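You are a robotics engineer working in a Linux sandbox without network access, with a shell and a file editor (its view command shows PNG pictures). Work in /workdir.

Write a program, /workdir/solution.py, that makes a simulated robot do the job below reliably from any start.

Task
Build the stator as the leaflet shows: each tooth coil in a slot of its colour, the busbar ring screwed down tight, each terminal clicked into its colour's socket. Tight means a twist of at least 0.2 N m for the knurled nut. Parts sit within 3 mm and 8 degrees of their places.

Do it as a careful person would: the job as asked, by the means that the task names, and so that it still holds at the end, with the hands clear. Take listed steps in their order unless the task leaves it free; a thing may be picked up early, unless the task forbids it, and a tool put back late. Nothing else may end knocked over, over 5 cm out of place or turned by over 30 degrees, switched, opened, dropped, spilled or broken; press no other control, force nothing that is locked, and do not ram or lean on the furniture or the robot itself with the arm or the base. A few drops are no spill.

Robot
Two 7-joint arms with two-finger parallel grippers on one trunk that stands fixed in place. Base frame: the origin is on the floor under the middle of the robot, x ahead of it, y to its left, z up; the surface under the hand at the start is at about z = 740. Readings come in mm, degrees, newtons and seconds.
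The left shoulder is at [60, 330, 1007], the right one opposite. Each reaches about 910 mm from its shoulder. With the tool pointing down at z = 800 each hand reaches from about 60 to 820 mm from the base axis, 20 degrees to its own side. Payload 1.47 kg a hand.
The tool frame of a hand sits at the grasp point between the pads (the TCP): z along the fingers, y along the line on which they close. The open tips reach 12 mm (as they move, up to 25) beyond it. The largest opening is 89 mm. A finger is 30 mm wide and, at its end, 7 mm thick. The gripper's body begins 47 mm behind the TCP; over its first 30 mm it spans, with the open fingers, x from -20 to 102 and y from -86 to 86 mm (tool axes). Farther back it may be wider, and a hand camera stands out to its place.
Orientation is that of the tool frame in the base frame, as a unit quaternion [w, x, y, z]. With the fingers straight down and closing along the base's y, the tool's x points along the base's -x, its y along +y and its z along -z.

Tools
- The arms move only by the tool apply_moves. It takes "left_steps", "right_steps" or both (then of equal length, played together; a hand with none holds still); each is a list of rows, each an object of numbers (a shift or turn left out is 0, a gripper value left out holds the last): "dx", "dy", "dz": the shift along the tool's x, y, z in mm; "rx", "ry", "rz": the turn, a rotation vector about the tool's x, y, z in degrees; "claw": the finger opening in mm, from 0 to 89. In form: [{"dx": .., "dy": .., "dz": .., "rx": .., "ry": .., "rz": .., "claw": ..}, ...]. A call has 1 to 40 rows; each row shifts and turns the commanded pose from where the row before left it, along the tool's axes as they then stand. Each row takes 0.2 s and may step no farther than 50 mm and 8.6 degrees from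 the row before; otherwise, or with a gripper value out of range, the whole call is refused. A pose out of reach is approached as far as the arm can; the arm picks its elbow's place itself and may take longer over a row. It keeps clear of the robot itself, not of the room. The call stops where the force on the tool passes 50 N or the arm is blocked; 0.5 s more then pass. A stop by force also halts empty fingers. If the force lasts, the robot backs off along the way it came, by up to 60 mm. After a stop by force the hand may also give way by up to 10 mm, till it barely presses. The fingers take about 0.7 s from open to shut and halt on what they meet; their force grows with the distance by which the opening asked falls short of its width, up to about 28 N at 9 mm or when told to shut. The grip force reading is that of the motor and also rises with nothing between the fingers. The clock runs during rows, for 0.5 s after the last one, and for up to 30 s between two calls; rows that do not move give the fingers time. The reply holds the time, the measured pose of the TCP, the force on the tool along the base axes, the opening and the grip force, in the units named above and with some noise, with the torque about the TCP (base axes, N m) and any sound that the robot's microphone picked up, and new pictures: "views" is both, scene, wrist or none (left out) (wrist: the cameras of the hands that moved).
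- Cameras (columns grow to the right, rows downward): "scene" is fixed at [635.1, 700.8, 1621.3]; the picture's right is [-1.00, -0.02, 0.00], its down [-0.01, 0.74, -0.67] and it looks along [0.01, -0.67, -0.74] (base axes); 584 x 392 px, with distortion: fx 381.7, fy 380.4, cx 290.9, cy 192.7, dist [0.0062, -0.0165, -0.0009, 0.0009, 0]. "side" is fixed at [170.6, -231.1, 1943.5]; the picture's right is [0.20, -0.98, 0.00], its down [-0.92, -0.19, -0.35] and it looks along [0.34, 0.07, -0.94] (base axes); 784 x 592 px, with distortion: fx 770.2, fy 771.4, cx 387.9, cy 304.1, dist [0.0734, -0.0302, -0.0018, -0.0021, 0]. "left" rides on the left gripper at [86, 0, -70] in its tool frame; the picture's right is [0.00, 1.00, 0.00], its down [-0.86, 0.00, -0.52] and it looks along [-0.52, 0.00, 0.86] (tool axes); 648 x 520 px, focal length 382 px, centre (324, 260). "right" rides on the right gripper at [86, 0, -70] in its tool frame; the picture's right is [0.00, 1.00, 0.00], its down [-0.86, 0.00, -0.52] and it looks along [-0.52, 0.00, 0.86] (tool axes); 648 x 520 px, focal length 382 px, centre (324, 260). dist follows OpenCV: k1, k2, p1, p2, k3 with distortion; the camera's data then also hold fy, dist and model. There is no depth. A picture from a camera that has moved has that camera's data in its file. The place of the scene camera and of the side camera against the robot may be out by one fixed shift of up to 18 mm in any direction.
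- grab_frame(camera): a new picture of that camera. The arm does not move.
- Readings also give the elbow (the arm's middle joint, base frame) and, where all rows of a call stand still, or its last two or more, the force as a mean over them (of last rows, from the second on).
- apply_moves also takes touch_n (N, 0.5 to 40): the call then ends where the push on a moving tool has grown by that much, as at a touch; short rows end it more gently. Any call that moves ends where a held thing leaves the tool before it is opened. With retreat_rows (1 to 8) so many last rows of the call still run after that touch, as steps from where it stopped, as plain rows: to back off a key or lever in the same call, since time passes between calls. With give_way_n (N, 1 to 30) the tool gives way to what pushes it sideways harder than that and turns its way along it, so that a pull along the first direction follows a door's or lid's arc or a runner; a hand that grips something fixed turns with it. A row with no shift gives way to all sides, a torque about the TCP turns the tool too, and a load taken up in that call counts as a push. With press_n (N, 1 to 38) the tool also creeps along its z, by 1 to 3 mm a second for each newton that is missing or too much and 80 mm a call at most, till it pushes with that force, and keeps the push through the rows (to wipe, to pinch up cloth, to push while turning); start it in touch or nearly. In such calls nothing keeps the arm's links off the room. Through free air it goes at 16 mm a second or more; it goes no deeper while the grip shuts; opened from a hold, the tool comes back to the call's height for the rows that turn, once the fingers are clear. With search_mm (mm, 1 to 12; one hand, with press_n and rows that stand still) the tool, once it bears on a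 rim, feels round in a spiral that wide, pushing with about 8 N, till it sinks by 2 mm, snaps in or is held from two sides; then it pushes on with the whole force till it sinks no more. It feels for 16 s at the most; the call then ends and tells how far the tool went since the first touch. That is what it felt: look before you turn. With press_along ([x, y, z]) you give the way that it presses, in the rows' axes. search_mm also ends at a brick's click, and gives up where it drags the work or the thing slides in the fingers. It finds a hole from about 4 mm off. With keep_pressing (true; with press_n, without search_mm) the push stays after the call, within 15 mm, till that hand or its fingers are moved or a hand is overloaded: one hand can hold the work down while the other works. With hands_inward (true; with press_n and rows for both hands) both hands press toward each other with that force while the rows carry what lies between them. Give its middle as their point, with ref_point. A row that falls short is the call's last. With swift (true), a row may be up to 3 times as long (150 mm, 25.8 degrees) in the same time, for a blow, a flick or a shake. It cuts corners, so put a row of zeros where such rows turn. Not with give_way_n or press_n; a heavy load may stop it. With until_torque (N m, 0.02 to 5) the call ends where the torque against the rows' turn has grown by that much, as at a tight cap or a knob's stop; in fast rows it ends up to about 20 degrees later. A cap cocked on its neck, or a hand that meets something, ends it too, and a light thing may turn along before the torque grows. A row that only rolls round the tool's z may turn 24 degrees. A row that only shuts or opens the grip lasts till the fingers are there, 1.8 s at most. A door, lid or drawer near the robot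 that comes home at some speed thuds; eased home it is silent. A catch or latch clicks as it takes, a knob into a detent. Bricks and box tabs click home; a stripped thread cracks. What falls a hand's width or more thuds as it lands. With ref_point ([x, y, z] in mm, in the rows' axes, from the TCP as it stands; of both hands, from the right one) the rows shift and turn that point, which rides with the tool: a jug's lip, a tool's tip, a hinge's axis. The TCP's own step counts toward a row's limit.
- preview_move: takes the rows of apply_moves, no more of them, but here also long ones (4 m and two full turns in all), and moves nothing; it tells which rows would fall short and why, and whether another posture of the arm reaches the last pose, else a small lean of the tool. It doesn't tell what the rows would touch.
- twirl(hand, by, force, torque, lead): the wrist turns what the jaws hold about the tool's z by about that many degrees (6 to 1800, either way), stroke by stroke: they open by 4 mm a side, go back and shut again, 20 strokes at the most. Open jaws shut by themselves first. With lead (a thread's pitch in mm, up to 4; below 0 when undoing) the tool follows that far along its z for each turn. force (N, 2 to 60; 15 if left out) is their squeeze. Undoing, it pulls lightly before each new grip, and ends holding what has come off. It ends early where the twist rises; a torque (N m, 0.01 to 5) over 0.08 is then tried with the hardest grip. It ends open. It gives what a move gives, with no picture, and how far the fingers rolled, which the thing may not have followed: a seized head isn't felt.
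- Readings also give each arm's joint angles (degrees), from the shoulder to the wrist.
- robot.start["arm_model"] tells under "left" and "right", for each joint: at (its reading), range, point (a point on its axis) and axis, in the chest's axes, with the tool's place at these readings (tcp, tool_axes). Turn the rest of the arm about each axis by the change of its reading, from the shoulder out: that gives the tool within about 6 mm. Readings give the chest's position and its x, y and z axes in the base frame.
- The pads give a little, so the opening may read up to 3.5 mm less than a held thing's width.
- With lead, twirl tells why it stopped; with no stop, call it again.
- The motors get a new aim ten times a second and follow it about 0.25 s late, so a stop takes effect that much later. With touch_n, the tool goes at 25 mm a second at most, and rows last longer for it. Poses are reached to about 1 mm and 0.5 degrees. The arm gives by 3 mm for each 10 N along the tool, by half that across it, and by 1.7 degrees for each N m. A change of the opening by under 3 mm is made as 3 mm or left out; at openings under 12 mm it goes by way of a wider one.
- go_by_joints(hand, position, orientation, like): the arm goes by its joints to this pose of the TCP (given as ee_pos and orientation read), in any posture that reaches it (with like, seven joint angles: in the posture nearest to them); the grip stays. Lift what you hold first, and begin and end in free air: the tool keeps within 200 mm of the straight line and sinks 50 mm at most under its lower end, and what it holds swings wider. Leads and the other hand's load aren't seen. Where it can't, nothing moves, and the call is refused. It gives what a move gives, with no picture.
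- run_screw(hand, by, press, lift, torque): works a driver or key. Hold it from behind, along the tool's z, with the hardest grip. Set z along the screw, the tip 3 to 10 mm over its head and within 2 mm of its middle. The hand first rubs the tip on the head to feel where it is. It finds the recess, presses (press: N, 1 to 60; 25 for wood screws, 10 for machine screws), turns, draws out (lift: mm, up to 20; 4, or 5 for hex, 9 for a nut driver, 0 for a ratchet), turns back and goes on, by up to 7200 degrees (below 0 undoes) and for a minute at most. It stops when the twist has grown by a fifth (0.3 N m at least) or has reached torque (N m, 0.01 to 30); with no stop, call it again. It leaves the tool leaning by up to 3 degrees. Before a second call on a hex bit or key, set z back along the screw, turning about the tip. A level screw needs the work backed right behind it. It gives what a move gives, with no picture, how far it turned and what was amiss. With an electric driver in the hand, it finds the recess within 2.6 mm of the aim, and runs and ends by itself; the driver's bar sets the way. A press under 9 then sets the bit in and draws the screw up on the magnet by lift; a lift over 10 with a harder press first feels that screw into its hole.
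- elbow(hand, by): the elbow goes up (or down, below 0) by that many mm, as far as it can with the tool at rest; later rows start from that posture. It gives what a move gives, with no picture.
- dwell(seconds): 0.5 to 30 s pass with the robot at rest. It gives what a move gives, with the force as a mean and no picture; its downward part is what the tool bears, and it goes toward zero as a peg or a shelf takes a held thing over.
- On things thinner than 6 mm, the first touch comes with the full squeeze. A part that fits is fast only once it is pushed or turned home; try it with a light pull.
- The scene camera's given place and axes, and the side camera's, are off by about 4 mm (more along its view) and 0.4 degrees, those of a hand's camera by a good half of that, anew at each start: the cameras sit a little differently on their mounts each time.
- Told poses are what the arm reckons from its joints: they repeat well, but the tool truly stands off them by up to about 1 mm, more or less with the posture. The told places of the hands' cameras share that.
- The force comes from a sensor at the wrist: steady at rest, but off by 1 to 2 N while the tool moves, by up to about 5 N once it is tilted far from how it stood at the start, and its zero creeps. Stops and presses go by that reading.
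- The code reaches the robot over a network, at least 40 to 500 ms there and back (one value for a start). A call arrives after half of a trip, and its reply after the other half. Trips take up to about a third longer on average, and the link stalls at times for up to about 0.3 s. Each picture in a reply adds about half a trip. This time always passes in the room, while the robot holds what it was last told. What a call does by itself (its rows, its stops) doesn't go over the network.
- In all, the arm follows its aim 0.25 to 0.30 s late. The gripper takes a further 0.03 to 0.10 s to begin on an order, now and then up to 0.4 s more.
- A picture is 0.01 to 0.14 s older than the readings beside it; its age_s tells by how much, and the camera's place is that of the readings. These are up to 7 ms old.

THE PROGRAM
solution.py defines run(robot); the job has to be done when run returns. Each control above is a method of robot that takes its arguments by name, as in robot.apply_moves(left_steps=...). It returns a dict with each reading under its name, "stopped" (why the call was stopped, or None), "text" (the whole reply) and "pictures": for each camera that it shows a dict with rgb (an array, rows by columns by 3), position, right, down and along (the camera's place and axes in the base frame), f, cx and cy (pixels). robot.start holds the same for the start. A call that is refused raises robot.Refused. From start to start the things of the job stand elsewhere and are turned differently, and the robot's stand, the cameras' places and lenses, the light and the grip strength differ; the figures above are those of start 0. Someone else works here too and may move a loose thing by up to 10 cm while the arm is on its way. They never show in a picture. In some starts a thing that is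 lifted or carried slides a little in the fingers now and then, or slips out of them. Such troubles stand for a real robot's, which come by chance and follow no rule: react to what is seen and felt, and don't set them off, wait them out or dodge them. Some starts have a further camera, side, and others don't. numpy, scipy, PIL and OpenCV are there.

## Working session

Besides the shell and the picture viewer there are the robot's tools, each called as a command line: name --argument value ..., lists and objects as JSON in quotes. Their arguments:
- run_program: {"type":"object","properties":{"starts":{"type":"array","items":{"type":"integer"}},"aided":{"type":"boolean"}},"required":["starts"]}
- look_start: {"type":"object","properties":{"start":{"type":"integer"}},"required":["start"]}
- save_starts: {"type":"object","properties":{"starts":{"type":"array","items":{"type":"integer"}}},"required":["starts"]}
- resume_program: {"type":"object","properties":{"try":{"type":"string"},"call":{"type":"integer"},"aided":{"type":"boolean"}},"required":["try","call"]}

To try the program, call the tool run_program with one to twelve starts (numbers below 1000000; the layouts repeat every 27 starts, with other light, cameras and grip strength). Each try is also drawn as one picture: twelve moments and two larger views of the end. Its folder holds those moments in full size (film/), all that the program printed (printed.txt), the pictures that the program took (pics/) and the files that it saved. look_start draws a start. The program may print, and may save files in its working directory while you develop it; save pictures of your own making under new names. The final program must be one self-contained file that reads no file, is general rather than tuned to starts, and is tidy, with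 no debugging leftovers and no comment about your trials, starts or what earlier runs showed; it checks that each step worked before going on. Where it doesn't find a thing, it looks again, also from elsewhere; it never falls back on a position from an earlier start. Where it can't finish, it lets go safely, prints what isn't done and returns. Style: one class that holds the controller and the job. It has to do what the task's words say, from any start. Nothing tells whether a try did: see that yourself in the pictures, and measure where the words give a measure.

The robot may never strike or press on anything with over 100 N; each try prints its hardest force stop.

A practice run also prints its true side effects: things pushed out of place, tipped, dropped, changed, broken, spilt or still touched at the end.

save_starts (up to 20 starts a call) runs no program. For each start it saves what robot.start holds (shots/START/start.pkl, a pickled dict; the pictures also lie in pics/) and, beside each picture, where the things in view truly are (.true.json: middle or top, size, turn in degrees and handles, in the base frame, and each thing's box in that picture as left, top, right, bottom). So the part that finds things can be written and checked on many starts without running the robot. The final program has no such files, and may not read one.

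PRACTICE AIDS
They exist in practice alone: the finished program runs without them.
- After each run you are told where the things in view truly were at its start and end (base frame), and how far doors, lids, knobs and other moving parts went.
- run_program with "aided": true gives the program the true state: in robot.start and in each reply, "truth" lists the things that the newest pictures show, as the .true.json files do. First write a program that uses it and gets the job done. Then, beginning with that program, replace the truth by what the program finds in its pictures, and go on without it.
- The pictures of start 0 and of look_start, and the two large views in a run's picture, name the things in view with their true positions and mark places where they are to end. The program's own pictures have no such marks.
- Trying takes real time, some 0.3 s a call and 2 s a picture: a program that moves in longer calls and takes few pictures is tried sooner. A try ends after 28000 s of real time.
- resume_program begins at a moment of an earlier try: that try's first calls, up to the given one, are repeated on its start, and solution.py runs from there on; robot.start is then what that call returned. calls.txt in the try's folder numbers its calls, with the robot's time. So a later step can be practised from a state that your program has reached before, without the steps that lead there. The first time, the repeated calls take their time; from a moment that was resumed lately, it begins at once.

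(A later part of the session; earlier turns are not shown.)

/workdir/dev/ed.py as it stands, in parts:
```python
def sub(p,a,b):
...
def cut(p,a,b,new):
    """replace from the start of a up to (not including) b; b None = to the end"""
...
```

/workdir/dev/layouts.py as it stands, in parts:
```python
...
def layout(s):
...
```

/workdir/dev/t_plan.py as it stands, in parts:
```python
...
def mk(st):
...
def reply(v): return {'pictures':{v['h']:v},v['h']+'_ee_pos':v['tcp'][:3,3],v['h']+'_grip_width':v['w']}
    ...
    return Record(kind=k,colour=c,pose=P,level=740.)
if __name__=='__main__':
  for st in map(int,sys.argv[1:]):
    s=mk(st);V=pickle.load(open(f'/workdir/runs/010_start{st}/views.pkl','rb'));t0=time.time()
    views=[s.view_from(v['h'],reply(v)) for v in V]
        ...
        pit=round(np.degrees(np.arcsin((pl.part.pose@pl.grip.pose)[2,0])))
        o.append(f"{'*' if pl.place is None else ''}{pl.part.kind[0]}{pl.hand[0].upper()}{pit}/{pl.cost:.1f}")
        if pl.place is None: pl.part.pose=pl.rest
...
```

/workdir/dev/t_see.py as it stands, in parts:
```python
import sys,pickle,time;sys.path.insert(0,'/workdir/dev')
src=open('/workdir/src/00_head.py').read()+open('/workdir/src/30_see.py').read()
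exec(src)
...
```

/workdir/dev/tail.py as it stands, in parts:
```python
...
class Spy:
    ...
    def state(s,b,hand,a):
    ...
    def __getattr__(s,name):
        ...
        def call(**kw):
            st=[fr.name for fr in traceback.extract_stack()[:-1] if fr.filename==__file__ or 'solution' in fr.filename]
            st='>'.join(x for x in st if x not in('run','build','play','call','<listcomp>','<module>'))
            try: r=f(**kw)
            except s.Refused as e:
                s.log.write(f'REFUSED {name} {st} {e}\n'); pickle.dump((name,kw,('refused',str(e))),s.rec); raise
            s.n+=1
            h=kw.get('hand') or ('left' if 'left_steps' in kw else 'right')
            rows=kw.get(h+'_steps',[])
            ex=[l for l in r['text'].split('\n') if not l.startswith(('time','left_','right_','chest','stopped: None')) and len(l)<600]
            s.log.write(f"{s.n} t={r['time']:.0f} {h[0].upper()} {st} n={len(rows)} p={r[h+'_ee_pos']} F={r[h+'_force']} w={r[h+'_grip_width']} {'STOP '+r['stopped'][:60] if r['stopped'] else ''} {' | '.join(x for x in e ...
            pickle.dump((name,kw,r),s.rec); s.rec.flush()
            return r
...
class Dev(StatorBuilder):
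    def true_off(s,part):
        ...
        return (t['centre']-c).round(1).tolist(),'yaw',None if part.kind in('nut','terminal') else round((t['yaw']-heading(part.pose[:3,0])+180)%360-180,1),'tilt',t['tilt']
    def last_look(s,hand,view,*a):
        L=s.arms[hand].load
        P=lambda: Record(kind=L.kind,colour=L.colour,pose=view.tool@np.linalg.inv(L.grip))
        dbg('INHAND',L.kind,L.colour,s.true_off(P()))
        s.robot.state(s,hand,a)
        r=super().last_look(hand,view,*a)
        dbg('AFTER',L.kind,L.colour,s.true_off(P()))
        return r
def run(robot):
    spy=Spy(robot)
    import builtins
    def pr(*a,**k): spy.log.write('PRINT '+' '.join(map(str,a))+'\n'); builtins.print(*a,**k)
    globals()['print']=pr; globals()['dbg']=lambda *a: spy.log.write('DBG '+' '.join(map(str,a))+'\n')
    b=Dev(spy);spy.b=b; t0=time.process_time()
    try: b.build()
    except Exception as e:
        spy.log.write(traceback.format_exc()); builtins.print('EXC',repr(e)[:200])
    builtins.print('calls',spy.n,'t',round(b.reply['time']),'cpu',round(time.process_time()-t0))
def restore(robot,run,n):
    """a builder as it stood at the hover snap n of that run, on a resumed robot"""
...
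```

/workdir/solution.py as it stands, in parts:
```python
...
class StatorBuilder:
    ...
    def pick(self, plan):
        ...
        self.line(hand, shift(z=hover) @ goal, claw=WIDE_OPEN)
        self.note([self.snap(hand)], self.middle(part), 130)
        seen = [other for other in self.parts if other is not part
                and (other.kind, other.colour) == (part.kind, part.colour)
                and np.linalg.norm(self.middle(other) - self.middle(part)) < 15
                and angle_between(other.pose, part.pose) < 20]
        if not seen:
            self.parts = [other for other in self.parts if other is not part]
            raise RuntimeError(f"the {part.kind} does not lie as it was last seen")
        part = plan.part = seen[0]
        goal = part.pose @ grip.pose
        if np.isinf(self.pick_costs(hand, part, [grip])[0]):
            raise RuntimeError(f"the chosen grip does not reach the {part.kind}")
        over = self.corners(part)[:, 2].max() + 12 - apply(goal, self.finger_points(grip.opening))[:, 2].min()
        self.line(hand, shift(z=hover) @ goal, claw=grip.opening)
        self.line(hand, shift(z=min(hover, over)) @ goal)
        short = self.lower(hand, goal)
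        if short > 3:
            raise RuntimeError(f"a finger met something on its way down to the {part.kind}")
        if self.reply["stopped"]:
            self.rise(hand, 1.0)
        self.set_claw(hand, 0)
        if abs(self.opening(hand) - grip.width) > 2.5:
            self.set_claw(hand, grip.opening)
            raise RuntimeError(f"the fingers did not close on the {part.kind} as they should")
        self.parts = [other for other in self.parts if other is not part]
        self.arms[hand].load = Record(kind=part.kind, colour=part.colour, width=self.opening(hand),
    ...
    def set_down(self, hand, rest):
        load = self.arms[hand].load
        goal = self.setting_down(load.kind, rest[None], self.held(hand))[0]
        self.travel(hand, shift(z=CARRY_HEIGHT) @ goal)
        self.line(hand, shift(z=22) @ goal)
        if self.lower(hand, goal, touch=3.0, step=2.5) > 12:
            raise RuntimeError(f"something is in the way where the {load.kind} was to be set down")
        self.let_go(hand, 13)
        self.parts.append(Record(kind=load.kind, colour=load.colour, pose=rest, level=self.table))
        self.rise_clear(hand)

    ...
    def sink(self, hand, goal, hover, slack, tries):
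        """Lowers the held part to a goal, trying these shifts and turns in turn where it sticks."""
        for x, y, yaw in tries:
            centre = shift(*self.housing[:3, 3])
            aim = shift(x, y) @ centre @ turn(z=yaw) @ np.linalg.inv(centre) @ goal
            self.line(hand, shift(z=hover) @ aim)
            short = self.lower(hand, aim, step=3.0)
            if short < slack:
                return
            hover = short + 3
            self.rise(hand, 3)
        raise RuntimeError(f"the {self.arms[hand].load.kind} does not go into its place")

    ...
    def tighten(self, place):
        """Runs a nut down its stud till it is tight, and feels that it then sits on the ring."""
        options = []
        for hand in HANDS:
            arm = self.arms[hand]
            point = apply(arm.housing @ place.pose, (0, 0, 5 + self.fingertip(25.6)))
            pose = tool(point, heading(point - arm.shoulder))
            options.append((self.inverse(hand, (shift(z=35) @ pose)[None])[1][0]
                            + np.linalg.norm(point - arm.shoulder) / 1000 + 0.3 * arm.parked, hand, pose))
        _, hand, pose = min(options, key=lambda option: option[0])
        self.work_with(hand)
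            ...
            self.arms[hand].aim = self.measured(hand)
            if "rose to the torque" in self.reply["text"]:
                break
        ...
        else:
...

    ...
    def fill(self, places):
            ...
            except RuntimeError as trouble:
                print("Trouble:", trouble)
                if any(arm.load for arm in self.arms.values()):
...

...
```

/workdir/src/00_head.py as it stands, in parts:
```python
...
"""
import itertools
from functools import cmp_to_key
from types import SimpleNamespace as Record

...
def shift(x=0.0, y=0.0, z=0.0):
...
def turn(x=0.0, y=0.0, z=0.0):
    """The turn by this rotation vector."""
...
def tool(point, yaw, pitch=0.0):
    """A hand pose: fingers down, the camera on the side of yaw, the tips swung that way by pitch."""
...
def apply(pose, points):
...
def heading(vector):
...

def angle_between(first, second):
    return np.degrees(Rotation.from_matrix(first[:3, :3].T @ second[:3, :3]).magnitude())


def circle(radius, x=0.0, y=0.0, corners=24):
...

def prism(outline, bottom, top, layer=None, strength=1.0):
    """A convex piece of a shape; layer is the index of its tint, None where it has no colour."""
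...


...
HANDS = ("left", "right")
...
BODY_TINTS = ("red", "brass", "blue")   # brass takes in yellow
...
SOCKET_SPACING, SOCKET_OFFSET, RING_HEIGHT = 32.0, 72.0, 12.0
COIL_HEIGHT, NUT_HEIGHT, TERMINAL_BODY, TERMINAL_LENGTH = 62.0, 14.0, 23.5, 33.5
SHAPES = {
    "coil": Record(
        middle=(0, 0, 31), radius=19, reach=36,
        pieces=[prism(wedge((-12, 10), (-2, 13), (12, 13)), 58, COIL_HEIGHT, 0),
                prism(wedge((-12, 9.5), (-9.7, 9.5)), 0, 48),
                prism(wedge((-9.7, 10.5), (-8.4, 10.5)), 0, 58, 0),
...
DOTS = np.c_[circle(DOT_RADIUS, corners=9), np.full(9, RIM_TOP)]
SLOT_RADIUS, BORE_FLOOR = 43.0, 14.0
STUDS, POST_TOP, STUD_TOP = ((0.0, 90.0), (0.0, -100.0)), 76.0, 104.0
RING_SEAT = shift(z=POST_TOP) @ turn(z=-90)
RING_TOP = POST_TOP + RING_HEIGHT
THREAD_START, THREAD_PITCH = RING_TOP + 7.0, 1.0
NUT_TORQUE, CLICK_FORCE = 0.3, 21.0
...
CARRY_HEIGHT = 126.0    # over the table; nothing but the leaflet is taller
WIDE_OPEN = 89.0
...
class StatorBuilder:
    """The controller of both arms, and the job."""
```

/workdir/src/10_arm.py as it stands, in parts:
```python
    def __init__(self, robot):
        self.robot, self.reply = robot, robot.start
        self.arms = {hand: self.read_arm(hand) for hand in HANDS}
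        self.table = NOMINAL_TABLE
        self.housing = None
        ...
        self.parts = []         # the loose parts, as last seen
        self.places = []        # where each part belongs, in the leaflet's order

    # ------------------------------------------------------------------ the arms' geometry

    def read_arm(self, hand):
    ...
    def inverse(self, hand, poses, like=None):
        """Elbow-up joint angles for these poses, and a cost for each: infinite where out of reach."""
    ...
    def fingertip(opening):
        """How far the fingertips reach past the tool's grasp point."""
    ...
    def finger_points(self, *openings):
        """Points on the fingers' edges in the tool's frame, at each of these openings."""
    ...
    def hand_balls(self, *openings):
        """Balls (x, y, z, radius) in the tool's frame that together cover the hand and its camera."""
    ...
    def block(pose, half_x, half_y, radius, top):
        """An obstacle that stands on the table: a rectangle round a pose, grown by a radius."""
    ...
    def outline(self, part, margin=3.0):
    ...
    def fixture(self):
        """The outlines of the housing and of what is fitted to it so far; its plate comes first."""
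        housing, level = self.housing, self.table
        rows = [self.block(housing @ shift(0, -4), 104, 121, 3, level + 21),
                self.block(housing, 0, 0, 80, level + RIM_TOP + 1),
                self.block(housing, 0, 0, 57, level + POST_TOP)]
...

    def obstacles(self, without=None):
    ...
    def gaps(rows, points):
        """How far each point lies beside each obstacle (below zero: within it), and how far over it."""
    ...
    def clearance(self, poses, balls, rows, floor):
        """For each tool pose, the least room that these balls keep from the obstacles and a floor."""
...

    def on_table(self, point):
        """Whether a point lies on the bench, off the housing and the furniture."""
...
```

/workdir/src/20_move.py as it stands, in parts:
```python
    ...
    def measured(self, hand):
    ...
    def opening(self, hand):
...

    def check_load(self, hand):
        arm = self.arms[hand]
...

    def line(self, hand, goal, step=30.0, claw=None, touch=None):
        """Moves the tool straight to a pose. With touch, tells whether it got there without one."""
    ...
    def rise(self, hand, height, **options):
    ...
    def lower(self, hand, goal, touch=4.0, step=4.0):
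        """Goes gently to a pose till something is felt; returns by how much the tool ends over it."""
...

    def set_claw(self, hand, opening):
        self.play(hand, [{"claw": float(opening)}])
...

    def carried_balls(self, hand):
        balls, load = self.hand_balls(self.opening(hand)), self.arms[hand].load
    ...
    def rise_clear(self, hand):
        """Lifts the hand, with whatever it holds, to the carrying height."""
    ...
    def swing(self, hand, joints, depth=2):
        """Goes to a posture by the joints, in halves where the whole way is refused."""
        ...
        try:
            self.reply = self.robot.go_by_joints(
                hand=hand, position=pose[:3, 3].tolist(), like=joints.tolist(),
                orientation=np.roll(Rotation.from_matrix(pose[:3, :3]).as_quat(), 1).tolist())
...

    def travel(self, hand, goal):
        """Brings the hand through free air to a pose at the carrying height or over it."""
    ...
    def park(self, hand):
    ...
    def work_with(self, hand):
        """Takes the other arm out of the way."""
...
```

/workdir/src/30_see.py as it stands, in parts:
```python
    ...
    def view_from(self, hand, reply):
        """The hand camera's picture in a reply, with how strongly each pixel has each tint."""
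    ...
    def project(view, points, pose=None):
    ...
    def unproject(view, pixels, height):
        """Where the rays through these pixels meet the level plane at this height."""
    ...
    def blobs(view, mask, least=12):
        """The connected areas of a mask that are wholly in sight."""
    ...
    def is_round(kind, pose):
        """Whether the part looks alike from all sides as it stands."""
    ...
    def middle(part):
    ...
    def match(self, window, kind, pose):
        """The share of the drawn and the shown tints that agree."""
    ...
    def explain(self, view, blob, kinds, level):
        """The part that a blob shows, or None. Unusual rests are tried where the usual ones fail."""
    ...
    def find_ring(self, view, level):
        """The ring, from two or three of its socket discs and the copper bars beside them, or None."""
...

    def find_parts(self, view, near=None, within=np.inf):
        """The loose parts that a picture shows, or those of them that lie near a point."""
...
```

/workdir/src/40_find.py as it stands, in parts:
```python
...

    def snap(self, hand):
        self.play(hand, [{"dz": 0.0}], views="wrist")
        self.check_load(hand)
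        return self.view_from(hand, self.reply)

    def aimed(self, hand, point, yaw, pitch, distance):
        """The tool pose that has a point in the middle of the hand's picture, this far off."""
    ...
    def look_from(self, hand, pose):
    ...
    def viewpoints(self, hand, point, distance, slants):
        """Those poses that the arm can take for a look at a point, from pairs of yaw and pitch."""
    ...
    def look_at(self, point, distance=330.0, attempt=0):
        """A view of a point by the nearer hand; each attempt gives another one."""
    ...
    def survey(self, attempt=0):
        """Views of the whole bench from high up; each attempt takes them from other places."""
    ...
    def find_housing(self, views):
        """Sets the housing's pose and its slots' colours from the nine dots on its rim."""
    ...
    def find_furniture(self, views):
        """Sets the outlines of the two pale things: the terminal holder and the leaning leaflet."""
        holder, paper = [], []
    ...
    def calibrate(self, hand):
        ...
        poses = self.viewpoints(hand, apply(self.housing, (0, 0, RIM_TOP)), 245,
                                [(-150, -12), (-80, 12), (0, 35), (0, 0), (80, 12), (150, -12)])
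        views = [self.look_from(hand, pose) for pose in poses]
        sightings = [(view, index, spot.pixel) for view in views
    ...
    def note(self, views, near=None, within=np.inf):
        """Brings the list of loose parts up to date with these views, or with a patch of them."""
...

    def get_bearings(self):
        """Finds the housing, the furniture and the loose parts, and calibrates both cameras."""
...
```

```bash
cd /workdir; cp -r src src_v1; python3 - <<'E'
import sys;sys.path.insert(0,'dev')
from ed import *
# ---- head
sub('00_head.py','''import itertools
from functools''','''import itertools
from collections import Counter
from functools''')
sub('00_head.py','''def angle_between(''','''def pitch_of(pose):
    return np.degrees(np.arcsin(pose[2, 0]))


def angle_between(''')
sub('00_head.py','''def prism(''','''def spiral(step):
    """The points of a honeycomb, from its middle outward."""
    return np.vstack([(0, 0), circle(step, corners=6), circle(step * 1.73, corners=12)[1::2],
                      circle(step * 2, corners=6)])


def sort_of(thing):
    return thing.kind, thing.colour


def prism(''')
sub('00_head.py','''SLOT_RADIUS, BORE_FLOOR = 43.0, 14.0''','''SLOT_RADIUS, BORE_FLOOR, PLATE_TOP = 43.0, 14.0, 10.0''')
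sub('00_head.py','''        self.robot, self.reply = robot, robot.start
''','''        self.robot, self.reply = robot, robot.start
        self.troubles = (RuntimeError, robot.Refused)
''')
sub('00_head.py','''in the leaflet's order
''','''in the leaflet's order
        self.failures = []      # the tool poses of grips that came to nothing
        self.sounds = ""        # what the microphone has picked up lately
''')
# ---- arm
sub('10_arm.py','''self.block(housing @ shift(0, -4), 104, 121, 3, level + 21),
''','''self.block(housing @ shift(0, -4), 104, 121, 2, level + PLATE_TOP),
                self.block(housing, 102, 10, 3, level + 22),
''')
cut('10_arm.py','    def on_table(',None,'''    def plate_gap(self, point):
        return self.gaps(self.fixture()[:1], point)[0][0]

    def is_open_ground(self, point):
        """Whether a point lies on the bench or the plate, off the housing and the furniture."""
        rows = self.furniture + self.fixture()[2:3]
        return (abs(point[1] - self.housing[1, 3]) < 700 and 200 < point[0] < 1000
                and self.gaps(rows, point)[0].min() > -3)

''')
# ---- move
cut('20_move.py','    def check_load(','    def line(','''    def take_reply(self, hand, reply):
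        """Keeps a reply, and tells whether the call ran to its end."""
        self.reply, self.arms[hand].parked = reply, False
        self.sounds += str(reply.get("heard") or "")
        return not reply["stopped"]

    def check_load(self, hand):
        arm = self.arms[hand]
        if arm.load and (self.opening(hand) < 3 or "left the tool" in (self.reply["stopped"] or "")):
            kind, arm.load = arm.load.kind, None
            raise RuntimeError(f"the {kind} slipped out of the fingers")

    def play(self, hand, rows, **options):
        return self.take_reply(hand, self.robot.apply_moves(**{hand + "_steps": rows}, **options))

''')
cut('20_move.py','    def set_claw(','    def carried_balls','''    def hold_still(self, hand, row, **options):
        if not self.play(hand, [row], **options):
            self.arms[hand].aim = self.measured(hand)
        self.check_load(hand)

    def set_claw(self, hand, opening):
        self.hold_still(hand, {"claw": float(min(opening, WIDE_OPEN))})

''')
cut('20_move.py','        try:\n            self.reply = self.robot.go_by','    def travel','''        try:
            arrived = self.take_reply(hand, self.robot.go_by_joints(
                hand=hand, position=pose[:3, 3].tolist(), like=joints.tolist(),
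                orientation=np.roll(Rotation.from_matrix(pose[:3, :3]).as_quat(), 1).tolist()))
        except self.robot.Refused:
            if depth == 0:
                raise
            self.swing(hand, (joints + self.reply[hand + "_joint angles"]) / 2, depth - 1)
            return self.swing(hand, joints, depth - 1)
        arm.aim = pose if arrived else self.measured(hand)
        self.check_load(hand)
        if not arrived:
            raise RuntimeError(f"the {hand} arm was stopped on its way")

    def reaches(self, hand, *poses):
        return np.isfinite(self.inverse(hand, np.array(poses))[1]).all()

''')
# ---- see
cut('30_see.py','    def find_parts(',None,'''    def shows_fixture(self, view, pixel):
        """Whether the ray through a pixel meets the housing's top, a fitted part or the leaflet."""
        ray = np.vstack([self.unproject(view, pixel, self.table + height) for height in range(60, 200, 6)])
        beside, above = self.gaps(self.furniture + self.fixture(), ray)
        return ((beside < 0) & (above < 0)).any()

    def find_parts(self, view, near=None, within=np.inf):
        """The loose parts that a picture shows, or those of them that lie near a point."""
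        ring = self.find_ring(view, self.table)
        found = [ring] if ring and self.is_open_ground(self.middle(ring)) else []
        for index, colour in enumerate(COLOURS):
            tint = view.tints[BODY_TINTS[index]] + view.tints["copper"] * (view.owner == index)
            for blob in self.blobs(view, cv2.morphologyEx(tint, cv2.MORPH_CLOSE, np.ones((3, 3))) > 0.5, 60):
                own = (view.cores[index] > 0) & (blob.labels == blob.label)
                low, high = (self.unproject(view, blob.pixel, self.table + height)[0] for height in (12, 45))
                if (own.sum() < max(15, 0.06 * blob.area) or self.shows_fixture(view, blob.pixel)
                        or not (self.is_open_ground(low) or self.is_open_ground(high))
                        or near is not None and np.linalg.norm((low - near)[:2]) > within
                        or ring and self.gaps(self.outline(ring), low)[0].min() < 0):
                    continue
                kinds = [("coil", colour), ("terminal", colour)]
                if colour == "yellow":
                    hue = np.median(view.hue[own])
                    kinds = kinds * int(hue > 41) + [("nut", None)] * int(hue < 47)
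                readings = []
                for on_plate in {self.plate_gap(point) < 0 for point in (low, high)}:
                    part = self.explain(view, blob, kinds, self.table + PLATE_TOP * on_plate)
                    if part and self.is_open_ground(self.middle(part)):
                        gap = self.plate_gap(self.middle(part))
                        readings += [part] * int(abs(gap) < 8 or (gap < 0) == on_plate)
                found += sorted(readings, key=lambda part: -part.score)[:1]
        return found

''')
# ---- find
cut('40_find.py','    def snap(','    def aimed','''    def snap(self, hand):
        self.hold_still(hand, {"dz": 0.0}, views="wrist")
        return self.view_from(hand, self.reply)

''')
sub('40_find.py','''                                [(-150, -12), (-80, 12), (0, 35), (0, 0), (80, 12), (150, -12)])
        views = [self.look_from(hand, pose) for pose in poses]''','''                                [(-150, -12), (-80, 12), (0, 35), (0, 0), (80, 12), (150, -12),
                                 (50, 35), (-50, 35), (0, 55)])
        views = [self.look_from(hand, pose) for pose in poses[:6]]''')
sub('40_find.py','''    def get_bearings(self):''','''    def missing(self):
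        """The sorts of part that are still needed, and of which too few have been seen."""
        needed = Counter(sort_of(place) for place in self.places if not place.filled)
        return needed - Counter(map(sort_of, self.parts))

    def search(self, spot, attempt):
        """Looks for missing parts: round a spot from several sides, then over the whole bench."""
        for side in range(3):
            if self.missing():
                self.note([self.look_at(spot, attempt=3 * attempt + side)])
        if self.missing():
            self.note(self.survey(attempt))

    def get_bearings(self):''')
E
cat > src/50_plan.py <<'E'
    # ------------------------------------------------------------------ choosing grips

    @staticmethod
    def pinches(part):
        """Where the pads can close on a part: the point between them, the line that they close
        along, the width there, and the pitches of the hand at which the part can then be fitted."""
        upright, gentle = abs(part.pose[2, 2]) > 0.9, (0, 12, -12, 24, -24)
        if part.kind == "coil":
            return ([((0, 0, 0), 0, 24.3, gentle), ((3, 0, 0), 90, 26, ())] if upright
                    else [((2.9, 0, 33), 0, 29.8, ()), ((0, 0, 33), 90, 26, ())])
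        if part.kind == "ring":
            return [((0, 60.2, 0), 90, 50.8, gentle[:3])] + [
                (apply(turn(z=way), (46.4, 0, 0)), way, 23, ()) for way in range(214, 330, 28)]
        if part.kind == "nut":
            return [((0, 0, 7), way, 25.6, gentle[:3] if upright else ()) for way in range(0, 180, 18)]
        return [((0, 0, 2.7), 90, 14.8, () if upright else (55, -55)), ((0, 0, 12), 90, 14.8, ()),
                ((0, 0, TERMINAL_LENGTH / 2), None, TERMINAL_LENGTH, ())]

    def pad_pose(self, point, yaw, pitch, bite, opening):
        """The tool pose whose lowest pad corner is level with a point, and whose pads are centred
        over that point where they are bite higher."""
        slope = np.radians(max(abs(pitch), 1e-3))
        centre = (min(30 * np.cos(slope), bite / np.tan(slope)) - bite * np.tan(slope)) / 2
        side = 1 if pitch >= 0 else -1
        corner = apply(shift(*point) @ turn(z=yaw), (-side * centre, 0, 0))
        return tool(corner, yaw, pitch) @ shift(15 * side, 0, -self.fingertip(opening))

    def grips(self, part):
        """The ways to take a part from where it lies, each with the tool's pose in the part's frame."""
        tall = part.kind == "coil" and part.pose[2, 2] > 0.9
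        height, bite = (50.5, 11.5) if tall else (1.6, 10.5 if part.kind == "ring" else 6.3)
        found = []
        for point, way, width, fitting in self.pinches(part):
            closing = part.pose[:3, :3] @ ((0, 0, 1) if way is None else turn(z=way)[:3, 0])
            if abs(closing[2]) > 0.1:
                continue
            x, y, _ = apply(part.pose, point)
            pitches = fitting if 55 in fitting else (0, 12, -12, 24, -24, 36, -36, 46)
            for yaw, pitch in itertools.product(heading(closing) + np.array([90, -90]), pitches):
                pose = self.pad_pose((x, y, part.level + height), yaw, pitch, bite, width)
                if 55 in fitting and (pitch < 0 or pose[:3, 2] @ part.pose[:3, 2] < 0):
                    continue
                found.append(Record(pose=np.linalg.inv(part.pose) @ pose, width=width, opening=width + 13,
                                    fits=pitch in fitting,
                                    cost=abs(pitch) / 16 * (55 not in fitting) + 0.5 * (not fitting)))
        return found

    def rough_grips(self, part):
        """Grips from any side, which serve only to get a part out of a tight spot."""
        found = []
        for way in range(0, 180 * (part.kind != "ring"), 15):
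            corners = apply(turn(z=-way), self.corners(part))
            (x, y, _), width = (corners.min(0) + corners.max(0)) / 2, np.ptp(corners[:, 0])
            heights = {max(part.level + 1.6, corners[:, 2].max() - bite) for bite in (26, 12)}
            for aside, height, yaw, pitch in itertools.product((0, 9, -9), heights, (way + 90, way - 90),
                                                               (0, 24, -24, 46, -46)):
                if width < 60 and not (aside and pitch):
                    pose = self.pad_pose(apply(turn(z=way), (x, y + aside, height)), yaw, pitch, 6.3, width)
                    found.append(Record(pose=np.linalg.inv(part.pose) @ pose, width=width, opening=width + 9,
                                        fits=False, cost=1 + abs(aside) / 9 + abs(pitch) / 30 + width / 10))
        return found

    def judge(self, hand, poses, lifts, grip, rows, margin=0.0):
        """The cost of working at each tool pose, coming down onto it from lifts higher."""
        highs = poses.copy()
        highs[:, 2, 3] += lifts
        joints, cost = self.inverse(hand, highs)
        left = np.flatnonzero(np.isfinite(cost))
        if len(left):
            balls = self.hand_balls(grip.width, grip.opening)
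            room = self.clearance(poses[left], balls, rows, self.table)
            sideways = self.clearance(poses[left], balls, rows, -np.inf)
            cost[left] += (self.inverse(hand, poses[left], joints[left])[1]
                           + np.where(room > margin, np.maximum(0, 1 - sideways / 10), np.inf))
        return cost

    def ways_to_take(self, part, grips):
        """Those grips with which a hand can take a part, as (cost, hand, grip), cheapest first.
        A grip that has failed costs more, and after two failures it is left out."""
        rows, ways = self.obstacles(without=part), []
        for hand, width in itertools.product(HANDS, {grip.width for grip in grips}):
            alike = [grip for grip in grips if grip.width == width]
            poses = np.array([part.pose @ grip.pose for grip in alike])
            for grip, pose, cost in zip(alike, poses, self.judge(hand, poses, CARRY_HEIGHT, alike[0], rows)):
                failed = sum(np.linalg.norm((pose - other)[:3, 3]) < 8 and angle_between(pose, other) < 7
                             for other in self.failures)
                if np.isfinite(cost) and failed < 2:
                    ways.append((cost + grip.cost + failed, hand, grip))
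        return sorted(ways, key=lambda way: way[0])

    def letting_go(self, kind, seat, grip):
        """The tool pose at which a part is let go. A coil slides down the last of its slot alone,
        as the fingers have to stay over its neighbours."""
        pose = seat @ grip.pose
        if kind == "coil":
            lowest = apply(pose, self.finger_points(grip.width))[:, 2].min()
            return shift(z=seat[2, 3] + COIL_HEIGHT + 2 - lowest) @ pose
        return shift(z=THREAD_START - RING_TOP) @ pose if kind == "nut" else pose

    def lift_over(self, kind, poses, grip):
        """How much higher than these poses a hand with a part in it is at the carrying height."""
        points = apply(np.linalg.inv(grip.pose), self.corners(Record(kind=kind, pose=np.eye(4))))
        balls = np.vstack([self.hand_balls(grip.width), np.c_[points, np.zeros(len(points))]])
        depth = RING_HEIGHT if kind == "ring" else 0
        return depth - self.clearance(poses, balls, [], self.table + CARRY_HEIGHT)

    def best_seat(self, hand, grip, places):
        """The cheapest way for a hand with this grip to fill one of these places: cost, place, spin."""
        kind = places[0].kind
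        options = [(place, spin) for place in places
                   for spin in (range(0, 360, 15) if kind in ("nut", "terminal") else [0])]
        seats = [self.housing @ place.pose @ turn(z=spin) for place, spin in options]
        poses = np.array([self.letting_go(kind, seat, grip) for seat in seats])
        lifts = self.lift_over(kind, poses, grip)
        costs = self.judge(hand, poses, lifts, Record(width=grip.width, opening=grip.width + 8), self.obstacles())
        return (costs.min(), *options[costs.argmin()])

    def direct_plan(self, part, places):
        """A plan to fit a part with the grip that takes it from where it lies, or None."""
        best = None
        for cost, hand, grip in self.ways_to_take(part, [grip for grip in self.grips(part) if grip.fits]):
            if best is None or cost < best.cost - 0.5:
                more, place, spin = self.best_seat(hand, grip, places)
                if np.isfinite(more) and (best is None or cost + more < best.cost):
                    best = Record(cost=cost + more, part=part, hand=hand, grip=grip, place=place, spin=spin)
        return best

    def free_spots(self, part):
        """Other points of the bench with room for this part, those on its way to the housing first."""
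        spots = np.array([(x, y, self.table) for x in range(390, 760, 45) for y in range(-500, 501, 50)])
        room = self.gaps(self.obstacles(without=part), spots)[0].min(1) - SHAPES[part.kind].reach
        detour = sum(np.linalg.norm(spots - end, axis=1) for end in (self.middle(part), self.housing[:3, 3]))
        order = np.argsort(detour + 4 * np.maximum(0, 45 - room))
        return spots[order][(room > 15)[order] & (np.abs(spots[order, 1] - self.housing[1, 3]) < 500)]

    def setting_down(self, kind, rests, grip):
        """The tool poses that set a part down in these rests; higher where a finger is in the way."""
        poses = rests @ grip.pose
        sunk = -self.clearance(poses, self.hand_balls(grip.width, grip.opening), [], self.table + 1)
        poses[:, 2, 3] += np.clip(sunk, 0, 0 if kind == "coil" else 10)
        return poses

    def moving_plan(self, part, ways, rest, sequels):
        """A plan to take a part in one of these ways and to set it down in this rest, at a spot and
        turn from which one of the sequels can take it again; or None."""
        ways = [way for hand in HANDS for way in [way for way in ways if way[1] == hand][:6]]
        rest = shift(*-apply(rest, SHAPES[part.kind].middle)[:2]) @ rest
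        rows, spots = self.obstacles(without=part), self.free_spots(part)
        for first in range(0, len(spots) if sequels and ways else 0, 12):
            rests = np.array([shift(*spot) @ turn(z=yaw) @ rest for spot in spots[first:first + 12]
                              for yaw in range(0, 360, 30)])
            onward = np.min([cost + self.judge(hand, rests @ grip.pose, CARRY_HEIGHT, grip, rows, 1.0)
                             for cost, hand, grip in sequels], 0)
            costs = onward + [cost + self.judge(hand, self.setting_down(part.kind, rests, grip), CARRY_HEIGHT, grip, rows)
                              for cost, hand, grip in ways]
            if np.isfinite(costs.min()):
                way, index = np.unravel_index(costs.argmin(), costs.shape)
                return Record(cost=costs.min(), part=part, hand=ways[way][1], grip=ways[way][2],
                              place=None, rest=rests[index])
        return None

    def staging_plan(self, part, places):
        """A plan to set a part down so that a new grip can fit it, or None."""
        rest = SHAPES[part.kind].rests[0]
        model = Record(kind=part.kind, pose=shift(z=self.table) @ rest, level=self.table)
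        sequels = [(grip.cost + self.best_seat(hand, grip, places)[0], hand, grip) for hand in HANDS
                   for grip in [grip for grip in self.grips(model) if grip.fits][:10]]
        sequels = sorted((way for way in sequels if np.isfinite(way[0])), key=lambda way: way[0])[:6]
        ways = [way for way in self.ways_to_take(part, self.grips(part)) if (rest @ way[2].pose)[2, 2] < -0.55]
        return self.moving_plan(part, ways, rest, sequels)

    def clearing_plan(self, part):
        """A plan to move a part as it lies to a roomy spot, or None."""
        grips = self.grips(part)
        sequels = [(0, hand, grip) for hand in HANDS for grip in sorted(grips, key=lambda grip: grip.cost)[:2]]
        ways = self.ways_to_take(part, grips + self.rough_grips(part))
        return self.moving_plan(part, ways, shift(z=-part.level) @ part.pose, sequels)

    def plan(self, places):
        """How to bring a loose part to one of these places, or else nearer to that; or None."""
        wanted = [part for part in self.parts if sort_of(part) == sort_of(places[0])]
        for planner in (self.direct_plan, self.staging_plan):
            plans = [plan for part in wanted for plan in [planner(part, places)] if plan]
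            if plans:
                return min(plans, key=lambda plan: plan.cost)
        neighbours = [other for part in wanted for other in self.parts if sort_of(other) != sort_of(part)
                      and self.gaps(self.outline(other), self.corners(part))[0].min() < 35]
        return next(filter(None, map(self.clearing_plan, wanted + neighbours)), None)

E
cat > src/60_job.py <<'E'
    # ------------------------------------------------------------------ taking and setting down

    def approach(self, hand, part, goal):
        """Brings the open hand over a part for a close look, and returns its height over the goal.
        The camera gets a steep view, and of the ring one that takes in the socket discs."""
        aside = apply(part.pose, (0, SOCKET_OFFSET, 0)) - goal[:3, 3] if part.kind == "ring" else (0, 0)
        steep = shift(*aside[:2]) @ goal @ turn(y=-min(0, pitch_of(goal) + 12))
        least = 110 if part.kind == "ring" else 50 if self.middle(part)[2] > self.table + 25 else 66
        pose = steep if self.reaches(hand, shift(z=least) @ steep, shift(z=CARRY_HEIGHT) @ steep) else goal
        hover = next((height for height in range(least, int(CARRY_HEIGHT), 15) if self.clearance(
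            shift(z=height) @ np.array([pose, goal]), self.hand_balls(WIDE_OPEN), self.obstacles(), self.table
        ).min() > 12), CARRY_HEIGHT)
        self.work_with(hand)
        self.travel(hand, shift(z=CARRY_HEIGHT) @ pose)
        self.line(hand, shift(z=hover) @ pose, claw=WIDE_OPEN)
        return hover

    def look_again(self, hand, part):
        """The part as the hand's camera now shows it, provided that it still lies as it did."""
        self.parts = [other for other in self.parts if other is not part]
        self.note([self.snap(hand)], self.middle(part), 130)
        for seen in self.parts:
            if sort_of(seen) == sort_of(part) and np.linalg.norm(self.middle(seen) - self.middle(part)) < 15:
                if self.is_round(part.kind, part.pose) and self.is_round(part.kind, seen.pose):
                    seen.pose[:3, :3] = part.pose[:3, :3]
                if angle_between(seen.pose, part.pose) < 20:
                    return seen
        raise RuntimeError(f"the {part.kind} does not lie as it was last seen")

    def pick(self, plan):
        """Takes the plan's part after a close look at it, and lifts it to the carrying height."""
        hand, grip, arm = plan.hand, plan.grip, self.arms[plan.hand]
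        hover = self.approach(hand, plan.part, plan.part.pose @ grip.pose)
        part = self.look_again(hand, plan.part)
        goal = part.pose @ grip.pose
        if np.isinf(self.judge(hand, goal[None], hover, grip, self.obstacles(without=part), -1.0)[0]):
            raise RuntimeError(f"the chosen grip does not reach the {part.kind}")
        self.parts = [other for other in self.parts if other is not part]
        over = self.corners(part)[:, 2].max() + 12 - apply(goal, self.finger_points(grip.opening))[:, 2].min()
        self.line(hand, shift(z=hover) @ goal, claw=grip.opening)
        self.line(hand, shift(z=min(hover, over)) @ goal)
        if self.lower(hand, goal) > 3:
            raise RuntimeError(f"a finger met something on its way down to the {part.kind}")
        if self.reply["stopped"]:
            self.rise(hand, 1.0)
        self.set_claw(hand, 0)
        width = self.opening(hand)
        if width > 5 and (plan.place is None or abs(width - grip.width) < 2.5):
            arm.load = Record(kind=part.kind, colour=part.colour, width=width, source=part.pose,
                              grip=np.linalg.inv(part.pose) @ arm.aim)
        if not (arm.load and self.rise(hand, 12, touch=10)):
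            self.let_go(hand, grip.opening - width)
            raise RuntimeError(f"the fingers did not get a proper hold of the {part.kind}")
        self.rise_clear(hand)

    def held(self, hand):
        load = self.arms[hand].load
        return Record(pose=load.grip, width=load.width, opening=load.width + 13)

    def let_go(self, hand, by=8.0):
        self.arms[hand].load = None
        self.set_claw(hand, self.opening(hand) + by)

    def set_down(self, hand, rest, anyway=False):
        """Lowers the held part till it bears on the bench, and lets go of it there."""
        load = self.arms[hand].load
        goal = self.setting_down(load.kind, rest[None], self.held(hand))[0]
        self.travel(hand, shift(z=CARRY_HEIGHT) @ goal)
        self.lower(hand, shift(z=22) @ goal, step=5.0)
        short = self.measured(hand)[2, 3] - goal[2, 3] if self.reply["stopped"] else self.lower(hand, goal, step=2.5)
        if short > 12 and not anyway:
            raise RuntimeError(f"something is in the way where the {load.kind} was to be set down")
        self.let_go(hand, 13)
        self.rise_clear(hand)
        if not anyway:
            self.parts.append(Record(kind=load.kind, colour=load.colour, pose=rest, level=self.table))

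    def put_back(self):
        """Sets down whatever a hand still holds where it came from, and lifts the hands clear."""
        for hand, arm in self.arms.items():
            if arm.load:
                self.set_down(hand, arm.load.source, anyway=True)
            self.rise_clear(hand)

    # ------------------------------------------------------------------ fitting

    def droop(self, hand):
        """By how much the held part has swung about the line of the pads."""
        view, load = self.snap(hand), self.arms[hand].load
        pivot = shift(*apply(np.linalg.inv(load.grip), (0, 0, 4)))
        poses = {angle: view.tool @ pivot @ turn(y=-angle) @ np.linalg.inv(load.grip @ pivot)
                 for angle in range(-20, 91, 5)}
        corners = np.vstack([self.corners(Record(kind=load.kind, pose=pose)) for pose in poses.values()])
        window = self.window(view, load, self.project(view, corners), 2)
        return max(poses, key=lambda angle: self.match(window, load.kind, poses[angle]))

    def carry_over(self, plan):
        """Brings the held part over its place; returns the tool pose at which it is to be let go."""
        hand, kind, grip = plan.hand, plan.place.kind, self.held(plan.hand)
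        goal = self.letting_go(kind, self.arms[hand].housing @ plan.place.pose @ turn(z=plan.spin), grip)
        lift = self.lift_over(kind, goal[None], grip)[0]
        if kind == "terminal" and self.reaches(hand, shift(z=100) @ goal):
            lift = 100
        self.travel(hand, shift(z=lift) @ goal)
        if abs(self.opening(hand) - grip.width) > 3 or kind == "terminal" and self.droop(hand) > 15:
            raise RuntimeError(f"the {kind} has shifted in the fingers")
        return goal

    def sink(self, hand, goal, hover, slack, offsets, touch=4.0):
        """Lowers the held part till it is within slack of a goal. Where it sticks higher up, these
        offsets (x, y and a turn about the housing's axis) are tried one after the other."""
        centre = shift(*self.housing[:3, 3])
        for x, y, *yaw in offsets:
            aim = shift(x, y) @ centre @ turn(z=sum(yaw)) @ np.linalg.inv(centre) @ goal
            self.line(hand, shift(z=hover) @ aim)
            short = self.lower(hand, aim, touch, step=3.0)
            if short < slack:
                return
            hover = short + 3
            self.rise(hand, 3)
        raise RuntimeError(f"the {self.arms[hand].load.kind} does not go into its place")

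    def insert_coil(self, hand, goal):
        self.sink(hand, goal, COIL_HEIGHT, 20, spiral(1.6))
        self.let_go(hand)
        self.rise(hand, 22)

    def insert_ring(self, hand, goal):
        offsets = [(*point, yaw) for yaw in (0, 1, -1) for point in spiral(1.4)]
        self.sink(hand, goal, STUD_TOP - POST_TOP + 12, 12, offsets)
        self.let_go(hand, 12)
        self.rise(hand, 25)

    def insert_nut(self, hand, goal):
        self.sink(hand, goal, STUD_TOP - THREAD_START + 10, 6.5, spiral(1.8), touch=6.0)
        self.let_go(hand)

    def insert_terminal(self, hand, goal):
        self.sounds = self.sounds.replace("snap", "")
        self.sink(hand, shift(z=2.5) @ goal, TERMINAL_LENGTH - TERMINAL_BODY + 7, 3, spiral(1.4))
        self.lower(hand, shift(z=-25) @ self.arms[hand].aim, touch=CLICK_FORCE, step=2.0)
        if "snap" not in self.sounds:
            raise RuntimeError("the terminal does not click")
        self.arms[hand].aim[2, 3] = self.arms[hand].aim[2, 3]
        self.let_go(hand)
        self.rise(hand, 35)

    def feel(self, hand, place, point, force):
        """Presses the shut fingertips on a point of a place; returns how much too high that is."""
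        arm = self.arms[hand]
        pitch = pitch_of(arm.aim)
        goal = self.pad_pose(apply(arm.housing @ place.pose, point), heading(arm.aim[:3, 0]),
                             pitch * (abs(pitch) > 2), 1.0, 0)
        self.line(hand, shift(z=max(10, arm.aim[2, 3] - goal[2, 3])) @ goal, claw=0)
        depth = 4 + force
        return self.lower(hand, shift(z=-depth) @ goal, touch=force, step=2.5) - depth

    def press_home(self, hand, place, point):
        """Checks by touch that a part is down in its place, with a firm push if it is not yet."""
        height = self.feel(hand, place, point, 6)
        if height > 1.5:
            height = self.feel(hand, place, point, 20)
        if abs(height) > 2:
            raise RuntimeError(f"the {place.kind} is not down in its place")

    def stand_over(self, place, height):
        """Brings the better placed hand upright over a place. Returns it, and the tool pose that has
        the fingertips this much over the place."""
        options = []
        for hand, arm in self.arms.items():
            point = apply(arm.housing @ place.pose, (0, 0, 0)) + (0, 0, height + self.fingertip(25.6))
            pose = tool(point, heading(point - arm.shoulder))
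            cost = self.inverse(hand, np.array([pose, shift(z=35) @ pose]))[1].max()
            options.append((cost + np.linalg.norm(point - arm.shoulder) / 1000 + 0.3 * arm.parked, hand, pose))
        _, hand, pose = min(options, key=lambda option: option[0])
        self.work_with(hand)
        self.travel(hand, shift(z=35) @ pose)
        return hand, pose

    def twirl_tight(self, hand, pose):
        """Turns the nut between the fingers, and tells whether it got tight."""
        for _ in range(5):
            self.take_reply(hand, self.robot.twirl(hand=hand, by=1080, force=15, torque=NUT_TORQUE, lead=THREAD_PITCH))
            self.arms[hand].aim = self.measured(hand)
            if "rose to the torque" in self.reply["text"]:
                return True
            self.line(hand, tool(pose[:3, 3], heading(self.measured(hand)[:3, 0])))
        return False

    def tighten(self, place):
        """Runs a nut down its stud till it is tight, and feels that it then sits on the ring."""
        for _ in range(3):
            hand, pose = self.stand_over(place, 5)
            self.set_claw(hand, 38)
            tight = self.lower(hand, pose) < 2 and self.twirl_tight(hand, pose)
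            self.rise(hand, 25)
            height = self.feel(hand, place, 13.5 * self.arms[hand].aim[:3, 1] + (0, 0, NUT_HEIGHT), 4)
            if tight and abs(height) < 1.5:
                return
            if height < -3:
                break
        raise RuntimeError("the nut is not tight on the ring")

    def click_home(self, place):
        """Presses a terminal that stands in its socket till it is home."""
        hand, _ = self.stand_over(place, 0)
        if abs(self.feel(hand, place, (0, 0, 0), CLICK_FORCE)) > 1.3:
            raise RuntimeError(f"the {place.colour} terminal is not in its socket")

    def fit_part(self, plan):
        """Puts the held part into its place and makes sure of it there."""
        hand, place = plan.hand, plan.place
        goal, dropped = self.carry_over(plan), False
        try:
            {"coil": self.insert_coil, "ring": self.insert_ring, "nut": self.insert_nut,
             "terminal": self.insert_terminal}[place.kind](hand, goal)
        except RuntimeError:
            if self.arms[hand].load:
                raise
            dropped = True      # right over its place, so it may have fallen into it
            self.rise_clear(hand)
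        if place.kind == "nut":
            self.tighten(place)
        elif place.kind != "terminal":
            self.press_home(hand, place, (0, 0, COIL_HEIGHT) if place.kind == "coil" else (0, 48, RING_HEIGHT))
        elif dropped:
            self.click_home(place)
        place.filled = True

    def check_terminals(self):
        """Presses the fitted terminals home again if one was heard to come loose."""
        if "pop" in self.sounds:
            for place in self.places:
                if place.kind == "terminal" and place.filled:
                    place.filled = False
                    self.click_home(place)
                    place.filled = True
            self.sounds = ""

    # ------------------------------------------------------------------ the job

    def list_places(self):
        def place(kind, colour, pose):
            return Record(kind=kind, colour=colour, pose=pose, filled=False)

        self.places = [place("coil", colour, turn(z=40 * index) @ shift(SLOT_RADIUS, 0, BORE_FLOOR))
                       for colour in COLOURS for index in range(9) if self.slot_colours[index] == colour]
        self.places += [place("ring", None, RING_SEAT)]
        self.places += [place("nut", None, shift(*stud, RING_TOP)) for stud in STUDS]
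        self.places += [place("terminal", COLOURS[index], RING_SEAT @ shift(
            (index - 1) * SOCKET_SPACING, SOCKET_OFFSET, RING_HEIGHT + TERMINAL_BODY) @ turn(x=180))
            for index in (2, 1, 0)]

    def open_places(self):
        return [place for place in self.places if not place.filled]

    def advance(self, attempt):
        """Fits the next part of the leaflet, or does what brings that nearer."""
        todo = self.open_places()
        plan = self.plan([place for place in todo if sort_of(place) == sort_of(todo[0])])
        if plan is None:
            self.failures = []
            return self.note(self.survey(attempt))
        self.failures.append(plan.part.pose @ plan.grip.pose)
        self.pick(plan)
        if plan.place is None:
            self.set_down(plan.hand, plan.rest)
        else:
            self.fit_part(plan)
            self.failures = []

    def assemble(self):
        """Works through the places. After a trouble the hand is emptied and lost parts are looked for."""
        attempt, fewest, spot = 0, len(self.places), None
        while attempt < 16:
            try:
                if spot is not None:
                    self.put_back()
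                    self.search(spot, attempt)
                    spot = None
                if self.open_places():
                    self.advance(attempt)
                self.check_terminals()
            except self.troubles as trouble:
                print("Trouble:", trouble)
                busy = min(HANDS, key=lambda hand: self.arms[hand].parked)
                spot = np.r_[self.measured(busy)[:2, 3], self.table]
            left = len(self.open_places())
            if left == 0 and spot is None:
                return
            attempt, fewest = (0, left) if left < fewest else (attempt + 1, fewest)

    def withdraw(self):
        for _ in range(3):
            try:
                self.put_back()
                for hand in HANDS:
                    self.park(hand)
                return
            except self.troubles as trouble:
                print("Trouble:", trouble)

    def build(self):
        for _ in range(3):
            try:
                self.get_bearings()
            except self.troubles as trouble:
                print("Trouble:", trouble)
                continue
            self.list_places()
            self.assemble()
            break
        self.withdraw()
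        undone = [" ".join(filter(None, sort_of(place)[::-1])) for place in self.open_places()]
        print("Not done: the whole job." if not self.places else
              f"Not done: {', '.join(undone)}." if undone else "The stator is built.")


def run(robot):
    StatorBuilder(robot).build()
E
sed -i '/self.arms\[hand\].aim\[2, 3\] = self.arms\[hand\].aim\[2, 3\]/d' src/60_job.py
python3 - <<'E'
s=open('/workdir/dev/tail.py').read()
a=s.index("    def last_look(");b=s.index("def run(robot):")
s=s[:a]+'''    def inhand(s,hand,tag):
        L=s.arms[hand].load
        dbg(tag,L.kind,L.colour,s.true_off(Record(kind=L.kind,colour=L.colour,pose=s.measured(hand)@np.linalg.inv(L.grip))))
    def droop(s,hand):
        d=super().droop(hand);s.inhand(hand,f'DROOP {d}');s.robot.state(s,hand,());return d
    def look_again(s,hand,part):
        s.robot.state(s,hand,(part,));return super().look_again(hand,part)
    def plan(s,places):
        t0=time.process_time();p=super().plan(places)
        dbg('PLAN',sort_of(places[0]),p and (sort_of(p.part),s.middle(p.part).round().tolist(),p.hand,round(pitch_of(p.part.pose@p.grip.pose)),round(p.cost,1),'fit' if p.place else ('to',p.rest[:2,3].round().tolist())),'missing',dict(s.missing()),'n',len(s.parts),'cpu',round(time.process_time()-t0,1))
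        return p
    def feel(s,*a):
        h=super().feel(*a);dbg('FEEL',a[1].kind,round(h,1));return h
'''+s[b:]
s=s.replace("'run','build','play','call','<listcomp>','<module>'","'run','build','play','call','<listcomp>','<module>','assemble','advance','hold_still','fit_part'")
s=s.replace("{'STOP '+r['stopped'][:60] if r['stopped'] else ''}","{'STOP '+r['stopped'].split(':')[-1][:34] if r['stopped'] else ''}")
s=s.replace("builtins.print(*a,**k)\n","a[0]=='Trouble:' or builtins.print(*a,**k); troubles.append(a[-1]) if a[0]=='Trouble:' else None\n")
s=s.replace("    import builtins\n","    import builtins;troubles=[]\n")
s=s.replace("round(time.process_time()-t0))\ndef restore","round(time.process_time()-t0),'troubles',len(troubles))\ndef restore")
open('/workdir/dev/tail.py','w').write(s)
E
dev/mk.sh; cat > dev/t_plan2.py <<'E'
exec(open('/workdir/dev/t_plan.py').read().split("if __name__")[0])
import json
def world(st):
    s=mk(st);T=layout(st)
    hx={}
    f=f'/workdir/runs/010_start{st}/views.pkl'
    V=pickle.load(open(f,'rb'));views=[s.view_from(v['h'],reply(v)) for v in V]
    s.find_housing(views),s.find_furniture(views)
    s.housing=shift(*(s.housing[:2,3]/10).round()*10,740);s.parts=[p for p in map(topart,T) if p];s.list_places();return s
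if __name__=='__main__':
  for st in map(int,sys.argv[1:]):
    s=world(st);o=[];t0=time.time()
    nv=[len(s.viewpoints(h,apply(s.housing,(0,0,62)),245,[(-150,-12),(-80,12),(0,35),(0,0),(80,12),(150,-12),(50,35),(-50,35),(0,55)])) for h in HANDS]
    while todo:=s.open_places():
        pl=s.plan([p for p in todo if sort_of(p)==sort_of(todo[0])])
        if pl is None: o.append('FAIL'+todo[0].kind);todo[0].filled=True;continue
        pit=round(pitch_of(pl.part.pose@pl.grip.pose))
        o.append(f"{'*' if pl.place is None else ''}{pl.part.kind[0]}{pl.hand[0].upper()}{pit}/{pl.cost:.1f}")
        if pl.place is None: pl.part.pose=pl.rest
        else: pl.place.filled=True;s.parts=[p for p in s.parts if p is not pl.part]
        if len(o)>34: break
    print(st,nv,' '.join(o),round(time.time()-t0,1))
E
python3 dev/t_plan2.py 1 2 3 4 7 8 12 13 19 21 22 25
```

```text
1423 solution.pyTraceback (most recent call last):
  File "<stdin>", line 25, in <module>
  File "/workdir/dev/ed.py", line 3, in sub
    s=open(p).read();assert s.count(a)==1,(p,s.count(a),a);open(p,'w').write(s.replace(a,b))
                            ^^^^^^^^^^^^^
AssertionError: ('/workdir/src/00_head.py', 0, '        self.robot, self.reply = robot, robot.start\n')
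Traceback (most recent call last):
  File "/workdir/dev/t_plan2.py", line 15, in <module>
    pl=s.plan([p for p in todo if sort_of(p)==sort_of(todo[0])])
  File "<string>", line 1035, in plan
  File "<string>", line 973, in direct_plan
  File "<string>", line 938, in ways_to_take
AttributeError: 'StatorBuilder' object has no attribute 'failures'
```

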